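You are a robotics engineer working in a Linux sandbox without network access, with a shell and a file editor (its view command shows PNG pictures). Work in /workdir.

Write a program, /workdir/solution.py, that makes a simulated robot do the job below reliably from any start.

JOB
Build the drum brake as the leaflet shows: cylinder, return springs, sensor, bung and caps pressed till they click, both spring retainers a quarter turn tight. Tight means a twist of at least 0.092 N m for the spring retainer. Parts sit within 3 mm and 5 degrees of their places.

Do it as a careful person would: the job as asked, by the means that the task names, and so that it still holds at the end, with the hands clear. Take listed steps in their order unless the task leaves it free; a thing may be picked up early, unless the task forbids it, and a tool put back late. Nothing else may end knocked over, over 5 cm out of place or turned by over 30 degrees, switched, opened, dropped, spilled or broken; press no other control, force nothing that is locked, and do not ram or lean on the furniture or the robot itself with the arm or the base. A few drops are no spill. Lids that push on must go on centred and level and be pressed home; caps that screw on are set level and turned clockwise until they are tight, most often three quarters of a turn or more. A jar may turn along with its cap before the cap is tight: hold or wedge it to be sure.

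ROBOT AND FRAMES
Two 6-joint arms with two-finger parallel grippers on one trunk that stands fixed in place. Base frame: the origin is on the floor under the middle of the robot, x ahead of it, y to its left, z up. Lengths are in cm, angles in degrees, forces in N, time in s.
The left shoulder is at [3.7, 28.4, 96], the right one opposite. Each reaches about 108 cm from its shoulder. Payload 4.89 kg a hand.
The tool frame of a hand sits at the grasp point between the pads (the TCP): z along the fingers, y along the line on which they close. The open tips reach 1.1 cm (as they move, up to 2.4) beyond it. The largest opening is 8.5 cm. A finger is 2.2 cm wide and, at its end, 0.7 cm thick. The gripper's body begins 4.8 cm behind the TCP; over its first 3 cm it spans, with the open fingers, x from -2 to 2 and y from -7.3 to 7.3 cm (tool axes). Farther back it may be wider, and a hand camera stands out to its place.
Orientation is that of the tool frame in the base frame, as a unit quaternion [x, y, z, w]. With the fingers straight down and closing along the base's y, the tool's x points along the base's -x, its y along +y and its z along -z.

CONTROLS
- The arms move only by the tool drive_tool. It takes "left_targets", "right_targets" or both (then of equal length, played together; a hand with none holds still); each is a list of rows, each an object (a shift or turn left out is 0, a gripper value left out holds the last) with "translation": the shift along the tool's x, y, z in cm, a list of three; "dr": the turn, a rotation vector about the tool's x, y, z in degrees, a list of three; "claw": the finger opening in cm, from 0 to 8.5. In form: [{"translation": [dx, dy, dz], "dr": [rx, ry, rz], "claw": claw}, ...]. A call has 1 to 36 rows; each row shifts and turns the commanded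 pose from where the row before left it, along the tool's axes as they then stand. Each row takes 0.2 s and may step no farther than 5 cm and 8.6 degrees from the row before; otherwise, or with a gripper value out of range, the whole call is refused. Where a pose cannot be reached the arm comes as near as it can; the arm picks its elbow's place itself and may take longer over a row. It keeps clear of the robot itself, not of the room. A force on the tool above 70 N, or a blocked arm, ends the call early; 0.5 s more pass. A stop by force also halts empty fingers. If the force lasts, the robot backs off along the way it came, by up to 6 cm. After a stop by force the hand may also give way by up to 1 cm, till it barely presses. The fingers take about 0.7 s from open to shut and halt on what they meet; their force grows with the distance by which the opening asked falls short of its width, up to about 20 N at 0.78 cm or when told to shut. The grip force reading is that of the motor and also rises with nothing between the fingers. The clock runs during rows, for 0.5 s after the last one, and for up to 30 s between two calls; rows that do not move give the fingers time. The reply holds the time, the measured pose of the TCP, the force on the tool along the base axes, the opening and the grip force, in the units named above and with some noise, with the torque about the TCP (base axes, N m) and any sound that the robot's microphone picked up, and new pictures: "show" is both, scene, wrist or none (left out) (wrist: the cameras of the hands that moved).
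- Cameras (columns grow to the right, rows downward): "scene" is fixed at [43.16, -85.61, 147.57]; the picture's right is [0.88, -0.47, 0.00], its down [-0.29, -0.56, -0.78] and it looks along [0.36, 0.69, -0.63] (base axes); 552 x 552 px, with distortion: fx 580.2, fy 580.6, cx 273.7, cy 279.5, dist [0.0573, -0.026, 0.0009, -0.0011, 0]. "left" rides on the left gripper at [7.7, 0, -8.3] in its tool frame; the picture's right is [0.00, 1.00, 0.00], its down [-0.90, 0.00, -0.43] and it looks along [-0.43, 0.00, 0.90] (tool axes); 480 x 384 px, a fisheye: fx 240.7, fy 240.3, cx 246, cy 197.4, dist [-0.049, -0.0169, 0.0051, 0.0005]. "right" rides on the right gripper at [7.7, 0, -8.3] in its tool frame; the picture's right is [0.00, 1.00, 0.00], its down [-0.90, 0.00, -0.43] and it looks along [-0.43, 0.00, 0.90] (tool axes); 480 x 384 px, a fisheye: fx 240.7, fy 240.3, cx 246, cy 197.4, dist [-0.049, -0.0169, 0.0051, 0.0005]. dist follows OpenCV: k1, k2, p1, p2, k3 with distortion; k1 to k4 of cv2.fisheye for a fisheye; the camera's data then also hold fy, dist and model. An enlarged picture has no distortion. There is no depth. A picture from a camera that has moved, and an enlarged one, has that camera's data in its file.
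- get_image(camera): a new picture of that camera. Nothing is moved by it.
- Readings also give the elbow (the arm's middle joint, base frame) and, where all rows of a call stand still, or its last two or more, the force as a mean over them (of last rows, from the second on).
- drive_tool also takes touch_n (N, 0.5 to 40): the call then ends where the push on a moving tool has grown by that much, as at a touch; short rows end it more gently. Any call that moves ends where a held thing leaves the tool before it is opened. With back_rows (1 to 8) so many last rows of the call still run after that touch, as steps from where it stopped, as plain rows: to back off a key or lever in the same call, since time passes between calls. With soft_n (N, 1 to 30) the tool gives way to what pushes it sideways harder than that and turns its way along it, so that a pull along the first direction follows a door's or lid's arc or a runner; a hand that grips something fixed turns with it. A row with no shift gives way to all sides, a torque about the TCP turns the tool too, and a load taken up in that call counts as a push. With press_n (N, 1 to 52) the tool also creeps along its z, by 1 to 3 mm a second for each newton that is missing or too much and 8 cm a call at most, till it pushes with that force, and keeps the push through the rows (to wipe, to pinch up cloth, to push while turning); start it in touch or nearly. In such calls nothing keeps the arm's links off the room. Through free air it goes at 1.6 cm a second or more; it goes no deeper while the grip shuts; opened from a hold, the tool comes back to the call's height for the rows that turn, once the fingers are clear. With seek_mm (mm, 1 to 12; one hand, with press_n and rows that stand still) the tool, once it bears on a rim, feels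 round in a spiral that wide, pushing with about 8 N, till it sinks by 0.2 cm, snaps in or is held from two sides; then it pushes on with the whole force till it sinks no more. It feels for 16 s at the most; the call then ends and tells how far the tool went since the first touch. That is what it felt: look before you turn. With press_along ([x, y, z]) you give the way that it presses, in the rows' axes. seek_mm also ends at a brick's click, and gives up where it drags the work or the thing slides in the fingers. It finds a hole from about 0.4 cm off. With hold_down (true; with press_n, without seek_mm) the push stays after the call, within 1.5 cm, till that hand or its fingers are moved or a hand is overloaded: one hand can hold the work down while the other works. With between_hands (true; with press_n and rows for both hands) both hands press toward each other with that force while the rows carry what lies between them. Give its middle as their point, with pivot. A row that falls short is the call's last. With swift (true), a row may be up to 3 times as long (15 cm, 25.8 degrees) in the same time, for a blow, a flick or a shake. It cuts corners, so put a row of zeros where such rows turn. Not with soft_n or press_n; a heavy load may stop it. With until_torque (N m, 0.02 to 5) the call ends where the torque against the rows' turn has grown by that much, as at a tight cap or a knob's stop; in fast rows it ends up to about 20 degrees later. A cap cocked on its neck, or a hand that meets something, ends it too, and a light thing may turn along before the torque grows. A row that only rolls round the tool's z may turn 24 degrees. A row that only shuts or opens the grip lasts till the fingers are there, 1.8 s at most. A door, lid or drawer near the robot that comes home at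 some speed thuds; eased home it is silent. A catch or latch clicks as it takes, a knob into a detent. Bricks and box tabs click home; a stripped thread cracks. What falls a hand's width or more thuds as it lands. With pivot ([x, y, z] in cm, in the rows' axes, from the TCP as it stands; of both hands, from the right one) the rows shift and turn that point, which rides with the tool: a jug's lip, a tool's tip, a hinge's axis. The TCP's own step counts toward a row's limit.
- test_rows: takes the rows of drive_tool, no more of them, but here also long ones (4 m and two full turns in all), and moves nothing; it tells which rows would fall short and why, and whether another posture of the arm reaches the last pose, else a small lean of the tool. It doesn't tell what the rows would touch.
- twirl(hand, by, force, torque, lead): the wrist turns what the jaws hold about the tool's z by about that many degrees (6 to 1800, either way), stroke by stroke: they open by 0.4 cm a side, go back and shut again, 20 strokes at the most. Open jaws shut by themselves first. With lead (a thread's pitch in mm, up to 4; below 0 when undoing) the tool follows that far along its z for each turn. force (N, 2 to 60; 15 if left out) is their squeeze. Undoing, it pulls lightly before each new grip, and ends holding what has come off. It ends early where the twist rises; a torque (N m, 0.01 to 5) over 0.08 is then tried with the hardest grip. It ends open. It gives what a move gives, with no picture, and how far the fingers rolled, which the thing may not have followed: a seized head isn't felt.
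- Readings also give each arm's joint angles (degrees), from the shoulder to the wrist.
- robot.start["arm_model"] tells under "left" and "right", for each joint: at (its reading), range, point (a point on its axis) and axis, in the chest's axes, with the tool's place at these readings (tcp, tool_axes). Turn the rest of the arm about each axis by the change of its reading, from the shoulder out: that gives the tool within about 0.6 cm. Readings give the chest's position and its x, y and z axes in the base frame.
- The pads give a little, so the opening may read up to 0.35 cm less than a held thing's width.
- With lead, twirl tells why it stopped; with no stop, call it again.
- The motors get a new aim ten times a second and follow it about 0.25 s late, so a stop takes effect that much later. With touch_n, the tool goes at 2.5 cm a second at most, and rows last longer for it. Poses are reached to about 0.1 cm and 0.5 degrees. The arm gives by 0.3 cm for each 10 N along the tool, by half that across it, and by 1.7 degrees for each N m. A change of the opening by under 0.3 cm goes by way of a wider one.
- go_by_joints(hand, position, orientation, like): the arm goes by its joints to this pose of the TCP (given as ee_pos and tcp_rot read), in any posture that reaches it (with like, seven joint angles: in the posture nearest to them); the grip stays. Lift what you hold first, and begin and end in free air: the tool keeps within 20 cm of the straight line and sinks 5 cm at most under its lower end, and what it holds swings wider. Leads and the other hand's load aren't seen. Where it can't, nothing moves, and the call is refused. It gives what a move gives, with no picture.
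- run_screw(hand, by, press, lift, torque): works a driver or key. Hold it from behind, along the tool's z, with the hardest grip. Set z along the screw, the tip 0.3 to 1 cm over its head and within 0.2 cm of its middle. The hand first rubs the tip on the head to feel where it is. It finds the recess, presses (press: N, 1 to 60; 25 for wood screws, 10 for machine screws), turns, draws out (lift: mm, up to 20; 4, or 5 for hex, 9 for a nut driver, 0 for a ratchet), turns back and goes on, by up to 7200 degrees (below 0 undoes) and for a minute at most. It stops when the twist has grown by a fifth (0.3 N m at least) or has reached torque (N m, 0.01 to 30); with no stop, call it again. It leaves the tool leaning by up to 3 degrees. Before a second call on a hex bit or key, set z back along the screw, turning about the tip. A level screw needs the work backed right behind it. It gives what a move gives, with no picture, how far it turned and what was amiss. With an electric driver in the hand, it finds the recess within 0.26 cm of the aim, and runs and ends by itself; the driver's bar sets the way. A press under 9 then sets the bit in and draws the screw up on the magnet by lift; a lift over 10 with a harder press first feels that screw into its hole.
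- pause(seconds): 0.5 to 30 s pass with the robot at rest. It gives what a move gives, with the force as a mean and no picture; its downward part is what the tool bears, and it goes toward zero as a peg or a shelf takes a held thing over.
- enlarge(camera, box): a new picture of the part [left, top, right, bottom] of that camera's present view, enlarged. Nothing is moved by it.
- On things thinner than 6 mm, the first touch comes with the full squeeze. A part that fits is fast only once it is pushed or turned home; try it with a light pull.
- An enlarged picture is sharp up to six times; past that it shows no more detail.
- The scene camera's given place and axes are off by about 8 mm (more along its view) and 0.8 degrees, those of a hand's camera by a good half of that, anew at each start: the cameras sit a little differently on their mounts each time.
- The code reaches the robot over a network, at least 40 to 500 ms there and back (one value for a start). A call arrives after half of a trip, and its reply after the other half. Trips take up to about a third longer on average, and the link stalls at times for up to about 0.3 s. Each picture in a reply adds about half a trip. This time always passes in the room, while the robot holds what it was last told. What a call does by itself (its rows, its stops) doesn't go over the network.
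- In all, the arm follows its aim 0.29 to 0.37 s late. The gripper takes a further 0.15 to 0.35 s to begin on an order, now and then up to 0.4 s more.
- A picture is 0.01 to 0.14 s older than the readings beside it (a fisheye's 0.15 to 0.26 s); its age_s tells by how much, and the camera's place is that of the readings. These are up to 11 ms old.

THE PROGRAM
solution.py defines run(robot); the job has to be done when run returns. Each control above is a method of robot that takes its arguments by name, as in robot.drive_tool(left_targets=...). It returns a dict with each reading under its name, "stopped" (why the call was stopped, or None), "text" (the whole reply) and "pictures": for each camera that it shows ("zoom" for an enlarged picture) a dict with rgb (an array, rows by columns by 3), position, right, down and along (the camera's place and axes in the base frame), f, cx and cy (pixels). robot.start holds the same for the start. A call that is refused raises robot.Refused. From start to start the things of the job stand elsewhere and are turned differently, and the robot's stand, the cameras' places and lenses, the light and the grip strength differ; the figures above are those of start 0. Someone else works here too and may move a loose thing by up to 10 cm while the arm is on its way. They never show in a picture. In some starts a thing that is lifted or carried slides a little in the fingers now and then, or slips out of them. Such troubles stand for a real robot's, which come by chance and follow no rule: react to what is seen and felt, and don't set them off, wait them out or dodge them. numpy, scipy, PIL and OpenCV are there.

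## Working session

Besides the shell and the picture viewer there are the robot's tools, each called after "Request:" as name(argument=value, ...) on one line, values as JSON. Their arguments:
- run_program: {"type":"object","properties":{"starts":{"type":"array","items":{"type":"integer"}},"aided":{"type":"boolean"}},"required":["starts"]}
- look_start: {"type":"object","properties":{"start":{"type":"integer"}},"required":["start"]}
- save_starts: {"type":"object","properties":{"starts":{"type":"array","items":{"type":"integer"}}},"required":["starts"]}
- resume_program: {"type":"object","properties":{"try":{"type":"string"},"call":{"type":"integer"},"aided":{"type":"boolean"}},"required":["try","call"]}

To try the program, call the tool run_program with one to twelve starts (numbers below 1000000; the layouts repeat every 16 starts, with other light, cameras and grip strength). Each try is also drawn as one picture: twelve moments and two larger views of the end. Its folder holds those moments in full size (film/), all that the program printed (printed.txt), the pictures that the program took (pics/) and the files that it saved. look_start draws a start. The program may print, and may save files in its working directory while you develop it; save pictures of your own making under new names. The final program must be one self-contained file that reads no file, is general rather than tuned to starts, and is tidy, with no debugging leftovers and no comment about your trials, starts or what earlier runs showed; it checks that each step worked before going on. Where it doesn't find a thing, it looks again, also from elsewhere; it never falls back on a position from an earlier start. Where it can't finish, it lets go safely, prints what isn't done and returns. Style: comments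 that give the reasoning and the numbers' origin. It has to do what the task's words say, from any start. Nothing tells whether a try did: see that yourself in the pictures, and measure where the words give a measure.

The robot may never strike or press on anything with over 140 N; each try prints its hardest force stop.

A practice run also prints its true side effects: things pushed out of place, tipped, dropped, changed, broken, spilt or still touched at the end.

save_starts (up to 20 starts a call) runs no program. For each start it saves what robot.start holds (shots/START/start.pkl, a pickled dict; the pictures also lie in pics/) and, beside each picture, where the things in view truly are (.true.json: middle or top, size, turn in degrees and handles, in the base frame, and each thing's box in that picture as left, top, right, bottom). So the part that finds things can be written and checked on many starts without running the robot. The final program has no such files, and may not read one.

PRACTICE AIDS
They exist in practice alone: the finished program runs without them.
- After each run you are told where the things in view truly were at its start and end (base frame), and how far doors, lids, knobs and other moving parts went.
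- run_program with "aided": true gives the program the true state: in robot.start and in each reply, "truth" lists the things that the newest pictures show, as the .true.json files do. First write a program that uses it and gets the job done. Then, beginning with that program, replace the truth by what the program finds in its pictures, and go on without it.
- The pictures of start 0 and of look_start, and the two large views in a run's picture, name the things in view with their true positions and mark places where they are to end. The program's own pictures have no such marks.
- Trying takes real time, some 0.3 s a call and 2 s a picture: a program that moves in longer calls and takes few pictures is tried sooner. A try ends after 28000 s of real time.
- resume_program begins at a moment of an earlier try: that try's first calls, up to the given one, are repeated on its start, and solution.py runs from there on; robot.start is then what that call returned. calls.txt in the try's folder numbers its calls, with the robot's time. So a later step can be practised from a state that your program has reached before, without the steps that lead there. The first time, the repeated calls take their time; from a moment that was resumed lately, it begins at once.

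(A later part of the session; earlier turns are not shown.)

Request:
run_program(starts=[48,49,50,51,52,53,54,56], aided=true)

```text
start 48: the program ran to its end; ended at 2419 s after 867 calls; force stops 0; side effects: none; picture: runs/031_start48/film.png
truly, at the start (base frame, cm): brake piston middle [77.3, 47.5, 75.2], turned 116.0 degrees; brake piston middle [61.2, 45.0, 75.2], turned -76.0 degrees; silver brake shoe middle [83.1, 12.5, 75.9], turned -99.0 degrees; blue brake shoe middle [73.5, -14.8, 75.9], turned -130.0 degrees; adjuster strut middle [79.5, 36.5, 76.7], turned -90.0 degrees; yellow hold-down spring middle [85.7, -58.2, 75.1], turned 80.0 degrees; yellow hold-down spring middle [93.4, -19.8, 75.1], turned -131.0 degrees; handbrake lever middle [103.8, -40.3, 74.6], turned 40.0 degrees; adjuster pawl middle [89.6, -36.8, 75.3], turned 86.0 degrees; wheel cylinder middle [101.3, 30.0, 76.1], turned -99.0 degrees; red return spring middle [83.6, 36.2, 75.5], turned -96.0 degrees; green return spring middle [95.4, 43.6, 75.2], turned -157.0 degrees; spring retainer middle [73.6, -50.9, 74.4], turned 51.0 degrees; spring retainer middle [77.7, -28.1, 74.4], turned 73.0 degrees; white pivot cap middle [87.8, -51.7, 74.5], turned -141.0 degrees; white pivot cap middle [92.4, -50.2, 74.5], turned 119.0 degrees
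truly, at the end (base frame, cm): brake piston middle [89.3, 1.5, 79.1], turned 90.0 degrees; brake piston middle [89.3, -3.6, 79.1], turned -91.0 degrees; silver brake shoe middle [80.0, 5.4, 79.2], turned -90.0 degrees; blue brake shoe middle [80.0, -7.3, 79.2], turned -90.0 degrees; adjuster strut middle [83.5, -1.0, 79.4], turned -90.0 degrees; yellow hold-down spring middle [79.7, -10.2, 80.4], turned 141.0 degrees; yellow hold-down spring middle [79.7, 8.2, 80.4], turned -56.0 degrees; handbrake lever middle [80.6, -7.0, 79.9], turned -90.0 degrees; adjuster pawl middle [83.8, 5.2, 79.9], turned -88.0 degrees; wheel cylinder middle [89.3, -1.0, 78.4], turned -90.0 degrees; red return spring middle [86.1, -1.0, 79.5], turned -90.0 degrees; green return spring middle [73.9, -1.0, 79.5], turned -90.0 degrees; spring retainer middle [79.7, -10.2, 82.0], turned -3.0 degrees; spring retainer middle [79.7, 8.2, 82.0], turned -99.0 degrees; white pivot cap middle [85.3, -9.5, 81.1], turned -114.0 degrees; white pivot cap middle [85.2, 7.5, 81.0], turned -145.0 degrees

start 49: the program ran to its end; ended at 3201 s after 1207 calls; force stops 0; side effects: db bung is still touched; picture: runs/031_start49/film.png
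truly, at the start (base frame, cm): brake piston middle [66.2, 12.3, 75.2], turned 118.0 degrees; brake piston middle [63.1, -4.3, 75.2], turned 18.0 degrees; silver brake shoe middle [81.5, 4.9, 75.9], turned -106.0 degrees; blue brake shoe middle [80.8, -27.9, 75.9], turned -79.0 degrees; adjuster strut middle [80.2, 25.7, 75.8], turned -3.0 degrees; yellow hold-down spring middle [65.2, -61.9, 75.1], turned -32.0 degrees; yellow hold-down spring middle [60.6, -32.6, 75.1], turned 2.0 degrees; handbrake lever middle [79.5, -43.9, 75.6], turned 172.0 degrees; adjuster pawl middle [65.9, -47.0, 74.7], turned 36.0 degrees; wheel cylinder middle [100.8, 28.8, 76.1], turned -13.0 degrees; red return spring middle [70.8, 34.4, 75.8], turned 35.0 degrees; green return spring middle [96.5, 17.8, 74.9], turned 100.0 degrees; spring retainer middle [76.5, -61.9, 74.4], turned 59.0 degrees; spring retainer middle [86.3, -39.0, 75.0], turned -1.0 degrees; white pivot cap middle [76.3, -56.4, 74.5], turned 46.0 degrees; white pivot cap middle [88.9, -45.2, 75.5], turned 90.0 degrees
truly, at the end (base frame, cm): brake piston middle [89.3, -13.5, 79.1], turned -90.0 degrees; brake piston middle [89.3, -8.5, 79.1], turned 90.0 degrees; silver brake shoe middle [80.0, -4.7, 79.2], turned -90.0 degrees; blue brake shoe middle [80.0, -17.4, 79.2], turned -90.0 degrees; adjuster strut middle [83.5, -11.0, 79.4], turned -90.0 degrees; yellow hold-down spring middle [79.6, -20.2, 80.4], turned 57.0 degrees; yellow hold-down spring middle [79.7, -1.8, 80.4], turned -41.0 degrees; handbrake lever middle [80.5, -17.0, 79.9], turned -90.0 degrees; adjuster pawl middle [83.7, -4.9, 79.9], turned -91.0 degrees; wheel cylinder middle [89.3, -11.0, 78.4], turned -90.0 degrees; red return spring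 middle [86.1, -11.0, 79.5], turned -90.0 degrees; green return spring middle [73.9, -11.0, 79.5], turned 90.0 degrees; spring retainer middle [79.7, -20.2, 82.0], turned -6.0 degrees; spring retainer middle [79.7, -1.8, 82.0], turned 25.0 degrees; white pivot cap middle [85.2, -19.5, 81.1], turned 166.0 degrees; white pivot cap middle [85.3, -2.6, 81.0], turned 96.0 degrees

start 50: the program ran to its end; ended at 1931 s after 773 calls; force stops 0; side effects: none; picture: runs/031_start50/film.png
truly, at the start (base frame, cm): brake piston middle [61.5, 22.4, 75.2], turned 86.0 degrees; brake piston middle [70.5, 44.5, 75.2], turned 71.0 degrees; silver brake shoe middle [73.5, 12.9, 75.9], turned -96.0 degrees; blue brake shoe middle [79.5, -28.3, 75.9], turned -85.0 degrees; adjuster strut middle [79.8, 29.6, 76.2], turned -24.0 degrees; yellow hold-down spring middle [86.0, -55.5, 75.1], turned -96.0 degrees; yellow hold-down spring middle [71.7, -55.8, 75.1], turned 65.0 degrees; handbrake lever middle [105.2, -43.5, 74.6], turned 68.0 degrees; adjuster pawl middle [96.0, -28.8, 74.3], turned -53.0 degrees; wheel cylinder middle [65.2, 43.4, 76.1], turned -69.0 degrees; red return spring middle [99.7, 33.7, 75.1], turned -143.0 degrees; green return spring middle [82.1, 36.8, 75.8], turned -169.0 degrees; spring retainer middle [75.1, -49.7, 75.4], turned -10.0 degrees; spring retainer middle [69.5, -45.5, 75.4], turned -97.0 degrees; white pivot cap middle [61.4, -23.4, 74.5], turned -161.0 degrees; white pivot cap middle [62.3, -31.4, 74.5], turned -19.0 degrees
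truly, at the end (base frame, cm): brake piston middle [89.3, -3.5, 79.1], turned 90.0 degrees; brake piston middle [89.3, -8.5, 79.1], turned -90.0 degrees; silver brake shoe middle [80.0, 0.3, 79.2], turned -90.0 degrees; blue brake shoe middle [80.0, -12.3, 79.2], turned -90.0 degrees; adjuster strut middle [83.4, -6.0, 79.4], turned -90.0 degrees; yellow hold-down spring middle [79.7, 3.1, 80.4], turned 24.0 degrees; yellow hold-down spring middle [79.7, -15.2, 80.4], turned 140.0 degrees; handbrake lever middle [80.5, -12.0, 79.9], turned -90.0 degrees; adjuster pawl middle [83.8, 0.1, 79.9], turned -89.0 degrees; wheel cylinder middle [89.3, -6.0, 78.4], turned 90.0 degrees; red return spring middle [86.1, -6.0, 79.5], turned -90.0 degrees; green return spring middle [73.9, -6.0, 79.5], turned 90.0 degrees; spring retainer middle [79.7, -15.2, 82.0], turned -73.0 degrees; spring retainer middle [79.7, 3.2, 82.0], turned -153.0 degrees; white pivot cap middle [85.3, 2.3, 81.0], turned -79.0 degrees; white pivot cap middle [85.2, -14.4, 81.0], turned -42.0 degrees

start 51: the program ran to its end; ended at 1835 s after 693 calls; force stops 0; side effects: none; picture: runs/031_start51/film.png
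truly, at the start (base frame, cm): brake piston middle [81.5, 52.0, 75.3], turned 77.0 degrees; brake piston middle [84.4, 35.4, 76.2], turned -32.0 degrees; silver brake shoe middle [83.0, 20.0, 75.9], turned -94.0 degrees; blue brake shoe middle [82.6, -10.5, 75.9], turned -91.0 degrees; adjuster strut middle [62.8, 27.2, 74.8], turned 124.0 degrees; yellow hold-down spring middle [89.6, -34.6, 76.1], turned 52.0 degrees; yellow hold-down spring middle [66.9, 1.8, 75.1], turned -80.0 degrees; handbrake lever middle [84.8, -49.3, 74.6], turned 57.0 degrees; adjuster pawl middle [74.9, -31.9, 75.3], turned 152.0 degrees; wheel cylinder middle [69.9, 55.5, 76.1], turned 55.0 degrees; red return spring middle [98.2, 44.6, 74.9], turned -80.0 degrees; green return spring middle [88.7, 49.7, 75.4], turned -139.0 degrees; spring retainer middle [66.2, -20.8, 74.4], turned -71.0 degrees; spring retainer middle [98.2, -32.1, 74.4], turned 5.0 degrees; white pivot cap middle [66.9, -15.8, 74.5], turned 129.0 degrees; white pivot cap middle [89.6, -25.1, 75.5], turned -12.0 degrees
truly, at the end (base frame, cm): brake piston middle [89.3, 1.5, 79.1], turned -90.0 degrees; brake piston middle [89.3, 6.5, 79.1], turned 90.0 degrees; silver brake shoe middle [79.9, 10.3, 79.2], turned -90.0 degrees; blue brake shoe middle [80.0, -2.4, 79.2], turned -91.0 degrees; adjuster strut middle [83.5, 3.9, 79.4], turned -90.0 degrees; yellow hold-down spring middle [79.6, -5.2, 80.4], turned 160.0 degrees; yellow hold-down spring middle [79.6, 13.2, 80.4], turned 14.0 degrees; handbrake lever middle [80.6, -2.1, 79.9], turned -90.0 degrees; adjuster pawl middle [83.8, 10.1, 79.9], turned -89.0 degrees; wheel cylinder middle [89.3, 4.0, 78.4], turned -90.0 degrees; red return spring middle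 [86.1, 4.0, 79.5], turned -90.0 degrees; green return spring middle [73.9, 4.0, 79.5], turned 90.0 degrees; spring retainer middle [79.7, 13.2, 82.0], turned -140.0 degrees; spring retainer middle [79.7, -5.2, 82.0], turned -73.0 degrees; white pivot cap middle [85.2, 12.3, 81.0], turned 177.0 degrees; white pivot cap middle [85.3, -4.5, 81.0], turned -4.0 degrees

start 52: the program ran to its end; ended at 2066 s after 823 calls; force stops 0; side effects: none; picture: runs/031_start52/film.png
truly, at the start (base frame, cm): brake piston middle [61.9, 24.2, 75.2], turned 158.0 degrees; brake piston middle [73.9, 38.0, 75.2], turned 158.0 degrees; silver brake shoe middle [64.4, -6.8, 75.9], turned -27.0 degrees; blue brake shoe middle [75.7, -27.3, 75.9], turned -94.0 degrees; adjuster strut middle [80.1, 15.6, 75.3], turned 121.0 degrees; yellow hold-down spring middle [61.9, -31.3, 75.1], turned 94.0 degrees; yellow hold-down spring middle [90.8, -35.6, 75.1], turned 133.0 degrees; handbrake lever middle [96.7, -63.4, 74.6], turned 103.0 degrees; adjuster pawl middle [66.2, -59.6, 74.3], turned 147.0 degrees; wheel cylinder middle [97.5, 23.7, 76.1], turned -17.0 degrees; red return spring middle [86.4, 33.7, 75.9], turned -102.0 degrees; green return spring middle [100.3, 14.3, 74.9], turned -88.0 degrees; spring retainer middle [78.6, -59.9, 74.4], turned -116.0 degrees; spring retainer middle [66.4, -36.2, 74.4], turned 0.0 degrees; white pivot cap middle [97.5, -29.3, 74.5], turned -169.0 degrees; white pivot cap middle [79.6, -51.3, 75.5], turned 124.0 degrees
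truly, at the end (base frame, cm): brake piston middle [89.3, -8.5, 79.1], turned 90.0 degrees; brake piston middle [89.3, -13.6, 79.1], turned -90.0 degrees; silver brake shoe middle [79.9, -4.7, 79.2], turned -90.0 degrees; blue brake shoe middle [80.1, -17.4, 79.2], turned -90.0 degrees; adjuster strut middle [83.4, -11.1, 79.4], turned -90.0 degrees; yellow hold-down spring middle [79.6, -1.8, 80.4], turned -148.0 degrees; yellow hold-down spring middle [79.7, -20.2, 80.4], turned -147.0 degrees; handbrake lever middle [80.7, -17.1, 79.9], turned -90.0 degrees; adjuster pawl middle [83.8, -4.9, 79.9], turned -89.0 degrees; wheel cylinder middle [89.3, -11.0, 78.4], turned 90.0 degrees; red return spring middle [86.1, -11.0, 79.5], turned 90.0 degrees; green return spring middle [73.9, -11.0, 79.5], turned -90.0 degrees; spring retainer middle [79.7, -20.2, 82.0], turned -179.0 degrees; spring retainer middle [79.7, -1.8, 82.0], turned -75.0 degrees; white pivot cap middle [85.2, -2.7, 81.0], turned -110.0 degrees; white pivot cap middle [85.3, -19.5, 81.0], turned 97.0 degrees

start 53: the program ran to its end; ended at 2281 s after 890 calls; force stops 0; side effects: none; picture: runs/031_start53/film.png
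truly, at the start (base frame, cm): brake piston middle [60.8, 24.7, 75.2], turned -138.0 degrees; brake piston middle [79.4, 28.7, 76.2], turned 72.0 degrees; silver brake shoe middle [72.0, 2.3, 75.9], turned -43.0 degrees; blue brake shoe middle [80.5, -24.4, 75.9], turned 85.0 degrees; adjuster strut middle [96.7, 26.0, 75.3], turned -135.0 degrees; yellow hold-down spring middle [66.7, -18.4, 75.1], turned 128.0 degrees; yellow hold-down spring middle [97.6, -22.7, 75.1], turned -149.0 degrees; handbrake lever middle [78.3, -59.2, 74.6], turned 96.0 degrees; adjuster pawl middle [96.7, -46.4, 75.7], turned 44.0 degrees; wheel cylinder middle [88.4, 38.0, 77.1], turned -108.0 degrees; red return spring middle [83.1, 40.2, 75.8], turned 94.0 degrees; green return spring middle [92.8, 10.7, 74.9], turned -97.0 degrees; spring retainer middle [69.5, -39.9, 75.4], turned -27.0 degrees; spring retainer middle [62.0, -27.3, 74.4], turned -49.0 degrees; white pivot cap middle [64.2, -42.5, 75.5], turned -60.0 degrees; white pivot cap middle [82.7, -38.6, 75.5], turned 131.0 degrees
truly, at the end (base frame, cm): brake piston middle [89.3, -8.6, 79.1], turned -91.0 degrees; brake piston middle [89.3, -3.5, 79.1], turned 90.0 degrees; silver brake shoe middle [80.1, 0.3, 79.2], turned -90.0 degrees; blue brake shoe middle [80.0, -12.3, 79.2], turned -90.0 degrees; adjuster strut middle [83.5, -6.0, 79.4], turned -90.0 degrees; yellow hold-down spring middle [79.8, 3.2, 80.4], turned -157.0 degrees; yellow hold-down spring middle [79.6, -15.2, 80.4], turned -27.0 degrees; handbrake lever middle [80.6, -12.0, 79.9], turned -90.0 degrees; adjuster pawl middle [83.8, 0.1, 79.9], turned -90.0 degrees; wheel cylinder middle [89.3, -6.0, 78.4], turned 90.0 degrees; red return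 spring middle [86.1, -6.0, 79.5], turned -90.0 degrees; green return spring middle [73.9, -6.0, 79.5], turned 90.0 degrees; spring retainer middle [79.7, -15.2, 82.0], turned -90.0 degrees; spring retainer middle [79.7, 3.2, 82.0], turned -103.0 degrees; white pivot cap middle [85.2, -14.5, 81.1], turned -53.0 degrees; white pivot cap middle [85.4, 2.4, 81.0], turned 109.0 degrees

start 54: the program ran to its end; ended at 1999 s after 671 calls; force stops 0; side effects: none; picture: runs/031_start54/film.png
truly, at the start (base frame, cm): brake piston middle [75.7, 30.1, 76.2], turned -93.0 degrees; brake piston middle [61.9, 29.5, 75.2], turned 2.0 degrees; silver brake shoe middle [70.1, 14.9, 75.9], turned 109.0 degrees; blue brake shoe middle [81.5, -18.0, 75.9], turned -81.0 degrees; adjuster strut middle [100.8, 35.6, 74.8], turned 76.0 degrees; yellow hold-down spring middle [105.3, -27.7, 75.1], turned 19.0 degrees; yellow hold-down spring middle [90.7, -40.3, 76.1], turned 36.0 degrees; handbrake lever middle [105.5, -36.0, 74.6], turned 179.0 degrees; adjuster pawl middle [85.3, -51.6, 74.3], turned -124.0 degrees; wheel cylinder middle [92.5, 41.8, 77.1], turned 48.0 degrees; red return spring middle [75.9, 46.9, 74.9], turned 3.0 degrees; green return spring middle [89.0, 23.2, 74.9], turned 157.0 degrees; spring retainer middle [60.9, -39.9, 74.4], turned -172.0 degrees; spring retainer middle [72.6, -38.3, 75.4], turned 117.0 degrees; white pivot cap middle [70.5, -50.5, 74.5], turned -115.0 degrees; white pivot cap middle [80.3, -36.7, 75.5], turned -93.0 degrees
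truly, at the end (base frame, cm): brake piston middle [89.3, 1.5, 79.1], turned 90.0 degrees; brake piston middle [89.3, -3.5, 79.1], turned -90.0 degrees; silver brake shoe middle [79.9, 5.3, 79.2], turned -90.0 degrees; blue brake shoe middle [80.0, -7.3, 79.2], turned -90.0 degrees; adjuster strut middle [83.4, -1.0, 79.4], turned -90.0 degrees; yellow hold-down spring middle [79.6, 8.2, 80.4], turned 87.0 degrees; yellow hold-down spring middle [79.6, -10.2, 80.4], turned -8.0 degrees; handbrake lever middle [80.5, -7.0, 79.9], turned -90.0 degrees; adjuster pawl middle [83.8, 5.1, 79.9], turned -87.0 degrees; wheel cylinder middle [89.3, -1.0, 78.4], turned 90.0 degrees; red return spring middle [86.1, -1.0, 79.5], turned 90.0 degrees; green return spring middle [73.9, -1.0, 79.5], turned 90.0 degrees; spring retainer middle [79.7, -10.2, 82.0], turned 131.0 degrees; spring retainer middle [79.7, 8.2, 82.0], turned 13.0 degrees; white pivot cap middle [85.2, -9.5, 81.1], turned -78.0 degrees; white pivot cap middle [85.2, 7.4, 81.0], turned -61.0 degrees

start 56: the program ran to its end; ended at 2086 s after 761 calls; force stops 0; side effects: none; picture: runs/031_start56/film.png
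truly, at the start (base frame, cm): brake piston middle [85.9, 35.6, 76.3], turned -83.0 degrees; brake piston middle [76.8, 17.7, 75.2], turned -58.0 degrees; silver brake shoe middle [93.4, 11.4, 75.9], turned 31.0 degrees; blue brake shoe middle [81.7, -27.1, 75.9], turned -88.0 degrees; adjuster strut middle [70.5, 43.9, 74.8], turned 166.0 degrees; yellow hold-down spring middle [67.9, -5.3, 75.1], turned 175.0 degrees; yellow hold-down spring middle [99.6, -45.1, 76.1], turned 44.0 degrees; handbrake lever middle [89.0, -60.7, 74.6], turned -57.0 degrees; adjuster pawl middle [66.7, -37.5, 74.7], turned -1.0 degrees; wheel cylinder middle [86.9, 42.8, 76.1], turned -170.0 degrees; red return spring middle [95.4, 31.0, 75.5], turned 173.0 degrees; green return spring middle [105.0, 35.8, 74.9], turned 90.0 degrees; spring retainer middle [96.1, -28.9, 74.4], turned -43.0 degrees; spring retainer middle [73.1, -56.7, 74.4], turned 153.0 degrees; white pivot cap middle [92.8, -44.1, 75.5], turned -61.0 degrees; white pivot cap middle [67.1, -51.3, 74.5], turned -137.0 degrees
truly, at the end (base frame, cm): brake piston middle [94.3, -8.5, 79.1], turned -90.0 degrees; brake piston middle [94.3, -3.5, 79.1], turned 90.0 degrees; silver brake shoe middle [85.0, 0.3, 79.2], turned -90.0 degrees; blue brake shoe middle [85.0, -12.4, 79.2], turned -90.0 degrees; adjuster strut middle [88.5, -6.1, 79.4], turned -90.0 degrees; yellow hold-down spring middle [84.7, 3.1, 80.4], turned 115.0 degrees; yellow hold-down spring middle [84.6, -15.2, 80.4], turned 117.0 degrees; handbrake lever middle [85.5, -12.0, 79.9], turned -90.0 degrees; adjuster pawl middle [88.8, 0.1, 79.9], turned -90.0 degrees; wheel cylinder middle [94.3, -6.0, 78.4], turned -90.0 degrees; red return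 spring middle [91.1, -6.0, 79.5], turned -90.0 degrees; green return spring middle [78.9, -6.0, 79.5], turned -90.0 degrees; spring retainer middle [84.7, 3.2, 82.0], turned -179.0 degrees; spring retainer middle [84.7, -15.2, 82.0], turned 105.0 degrees; white pivot cap middle [90.3, 2.3, 81.0], turned 20.0 degrees; white pivot cap middle [90.2, -14.4, 81.0], turned -102.0 degrees
```

```bash
cd /workdir; ./sm 031 190; grep -H "tilts" runs/031*/log.txt | sed "s/('e piston', [0-9]*),*//g"
```

```text
--- runs/031_start48
== pivot cap 663 1860.0 pic 183
!! TROUBLE 665 1866.1 pic 184 ['pick'] [([ 57.92, 55.97, 104.01]), ([ 91.81, -50.27, 80.73])] truly [[87.8, -51.7, 74.5], [87.2, -55.8, 74.5]]
pivot cap: it is not where it was seen
 ## 707 1979.6 pop None 0.01 2.41
!! TROUBLE 707 1979.6 pic 194 [] [([85.26, 7.4 , 86.43]), ([ 58.26, -56.04, 104.14])] truly [[87.8, -51.7, 74.5], [85.2, 7.3, 81.1]]
pivot cap: it did not click
 ## 718 2000.6 pop None 1.48 2.41
 ## 733 2040.9 pop None 3.46 8.54
== pivot cap 843 2353.8 pic 202
The brake is built.
== END 867 2418.9 cpu 158.29 MB 277
--- runs/031_start49
== strut 333 926.2 pic 105
 ## 352 975.1 3 (left hand): it sank and bears again, or is held from two sides
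== green return spring 381 1047.7 pic 117
!! TROUBLE 469 1337.4 pic 135 [] [([ 57.95, 56.19, 104.02]), ([73.64, -7.85, 86.3 ])] truly [[73.8, -10.9, 83.6]]
green return spring: it would not go in
 ## 522 1491.4 10 (right hand): the held thing left the tool
!! TROUBLE 522 1491.4 pic 151 ['inspect', 'travel', 'move', 'drive'] [([ 57.93, 56.12, 103.92]), ([71.19, 2.8 , 86.75])] truly [[73.8, 7.0, 74.5]]
green return spring: it slipped out of the fingers
!! TROUBLE 531 1514.7 pic 154 ['pick'] [([73.19, 7.26, 80.36]), ([ 57.87, -55.92, 104. ])] truly [[73.8, 7.0, 74.5]]
green return spring: it is not where it was seen
== spring retainer 624 1759.9 pic 176
!! TROUBLE 635 1795.7 pic 179 ['next_step', 'first'] [([ 58.1 , 55.86, 104.16]), ([ 73.53, -15.83, 89.71])] truly [[76.5, -61.9, 74.4], [73.5, -15.7, 87.4]]
spring retainer: there is no room to set it down
== pivot cap 779 2135.3 pic 210
 ## 799 2189.3 pop None 8.49 3.55
 ## 804 2200.4 pop None 8.49 0.0
!! TROUBLE 804 2200.4 pic 214 [] [([ 57.84, 55.78, 104.07]), ([85.15, -2.63, 86.39])] truly [[76.3, -56.4, 74.5], [85.3, -2.7, 81.1]]
pivot cap: it did not click
 ## 815 2223.5 pop None 8.49 1.5
 ## 842 2289.8 pop None 8.49 0.0
 ## 873 2369.2 pop None 0.02 0.0
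 ## 906 2452.0 pop None 0.02 0.0
 ## 942 2540.1 pop None 0.02 0.0
 ## 944 2543.7 pop None 0.02 0.0
 ## 975 2622.6 pop None 0.02 0.0
 ## 1006 2700.3 pop None 0.02 0.0
 ## 1036 2775.1 pop None 0.02 0.0
 ## 1067 2853.5 pop None 0.02 0.0
== pivot cap 1094 2922.6 pic 222
 ## 1101 2940.9 24 (right hand): the held thing left the tool
!! TROUBLE 1101 2940.9 pic 223 ['inspect', 'travel', 'move', 'drive'] [([ 57.73, 55.89, 104.22]), ([ 73.98, -21.73, 86.61])] truly [[74.1, -28.6, 74.5], [85.3, -2.7, 81.1]]
pivot cap: it slipped out of the fingers
 ## 1141 3034.3 pop None 8.51 0.01
== END 1207 3200.6 cpu 184.89 MB 287
--- runs/031_start50
 sweep 65
== wheel cylinder 171 457.4 pic 79
 ## 192 515.7 3 (left hand): it sank and bears again, or is held from two sides
== strut 387 1029.1 pic 126
 ## 393 1042.3 8 (left hand): the held thing left the tool
!! TROUBLE 393 1042.3 pic 127 ['pick', 'move', 'drive'] [([79.34, 29.83, 80.54]), ([83.35, -8.64, 97.66])] truly [[79.8, 29.6, 76.3]]
strut: it slipped out of the fingers
== red return spring 430 1113.1 pic 135
 ## 437 1132.1 22 (left hand): the held thing left the tool
!! TROUBLE 437 1132.1 pic 136 ['inspect', 'travel', 'move', 'drive'] [([80.53, 8.5 , 87.63]), ([ 57.69, -55.8 , 103.9 ])] truly [[84.3, 14.3, 74.8]]
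red return spring: it slipped out of the fingers
!! TROUBLE 443 1139.8 pic 138 ['pick', 'first'] [([84.19, 10.31, 94.78]), ([ 57.73, -55.76, 103.9 ])] truly [[84.3, 14.3, 74.8]]
red return spring: no hand can get at it
== pivot cap 746 1871.8 pic 203
The brake is built.
== END 773 1930.6 cpu 158.3 MB 277
--- runs/031_start51
== sensor 282 801.1 pic 94
 ## 303 858.9 snap 3 (left hand): it sank and bears again, or is held from two sides
== silver shoe 336 938.6 pic 106
 ## 358 1005.2 pop 3 (left hand): it sank and bears again, or is held from two sides
== pivot cap 666 1766.1 pic 177
The brake is built.
== END 693 1834.8 cpu 149.15 MB 279
--- runs/031_start52
== wheel cylinder 136 379.3 pic 63
 ## 202 571.0 3 (right hand): it sank and bears again, or is held from two sides
== piston 248 683.8 pic 86
 ## 275 761.4 8 (right hand): the held thing left the tool
!! TROUBLE 275 761.4 pic 92 ['pick', 'move', 'drive'] [([ 57.83, 55.88, 104.12]), ([75.04, 6.66, 79.45])] truly [[89.3, -8.4, 79.1], [77.8, 6.7, 75.2]]
piston: it slipped out of the fingers
== strut 411 1092.3 pic 124
 ## 419 1112.7 11 (left hand): the held thing left the tool
!! TROUBLE 419 1112.7 pic 125 ['inspect', 'travel', 'move', 'drive'] [([78.44, 7.59, 86.35]), ([ 57.97, -56.07, 103.68])] truly [[78.0, 12.3, 75.1]]
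strut: it slipped out of the fingers
== lever 725 1839.4 pic 193
!! TROUBLE 730 1851.3 pic 194 ['pick', 'take'] [([ 57.92, 55.7 , 103.84]), ([ 98.22, -63.64, 76.73])] truly [[91.4, -61.9, 74.6]]
lever: the jaws shut to 0.0 cm instead of 1.4
== pivot cap 797 2004.5 pic 212
The brake is built.
== END 823 2065.5 cpu 168.92 MB 282
--- runs/031_start53
 sweep 69
== silver shoe 347 891.0 pic 119
 ## 368 947.3 3 (right hand): it sank and bears again, or is held from two sides
== pawl 607 1508.9 pic 171
!! TROUBLE 618 1544.6 pic 174 ['next_step', 'first'] [([ 58.16, 55.57, 104.02]), ([ 73.6 , -11. , 90.15])] truly [[75.9, -12.3, 90.0]]
pawl: there is no room to set it down
== pivot cap 689 1740.4 pic 190
 ## 719 1815.6 pop None 0.01 2.91
!! TROUBLE 719 1815.6 pic 194 [] [([85.21, 2.32, 86.49]), ([ 58.28, -56.04, 104.09])] truly [[64.2, -42.5, 75.5], [85.2, 2.3, 81.1]]
pivot cap: it did not click
 ## 759 1898.3 pop None 0.01 8.51
 ## 794 2004.8 pop None 0.01 0.0
 ## 829 2110.6 pop None 0.01 0.0
== pivot cap 864 2216.6 pic 202
The brake is built.
== END 890 2280.6 cpu 162.87 MB 288
--- runs/031_start54
== pivot cap 645 1922.5 pic 177
The brake is built.
== END 671 1998.1 cpu 147.11 MB 280
--- runs/031_start56
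== bung 244 713.0 pic 86
!! TROUBLE 246 716.7 pic 87 ['pick'] [([ 58.04, 56.07, 104.15]), ([ 94. , -18.73, 81.82])] truly []
bung: it is not where it was seen
== pivot cap 733 2016.3 pic 201
The brake is built.
== END 761 2085.3 cpu 157.63 MB 282
runs/031_start48/log.txt:   tilts [  ('ivot cap', 1)]
runs/031_start50/log.txt:   tilts [  ('ter pawl', 1)]
runs/031_start51/log.txt:   tilts [  ('ter pawl', 1)]
runs/031_start52/log.txt:   tilts [  ('er strut', 180), ('ter pawl', 1)]
runs/031_start53/log.txt:   tilts [  ('er strut', 180), ('ter pawl', 1)]
runs/031_start54/log.txt:   tilts [  ('ter pawl', 1), ('ivot cap', 1)]
runs/031_start56/log.txt:   tilts [  ('er strut', 180), ('ter pawl', 1)]
```

```bash
cd /workdir; wc -l src/*.py; ls runs | tail -20
```

```text
   145 src/a_base.py
   255 src/b_solids.py
   156 src/c_shapes.py
   134 src/c_toparts.py
   224 src/d_vision.py
   272 src/e_arm.py
    86 src/f_calibration.py
   100 src/g_search.py
   140 src/h_bench.py
   224 src/i_plans.py
   145 src/j_eyes.py
   392 src/k_work.py
  2273 total
024_start42
024_start43
024_start44
024_start45
024_start46
024_start47
025_start46
026_start46
027_start46
028_start46
029_start46
030_start46
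031_start48
031_start49
031_start50
031_start51
031_start52
031_start53
031_start54
031_start56
```

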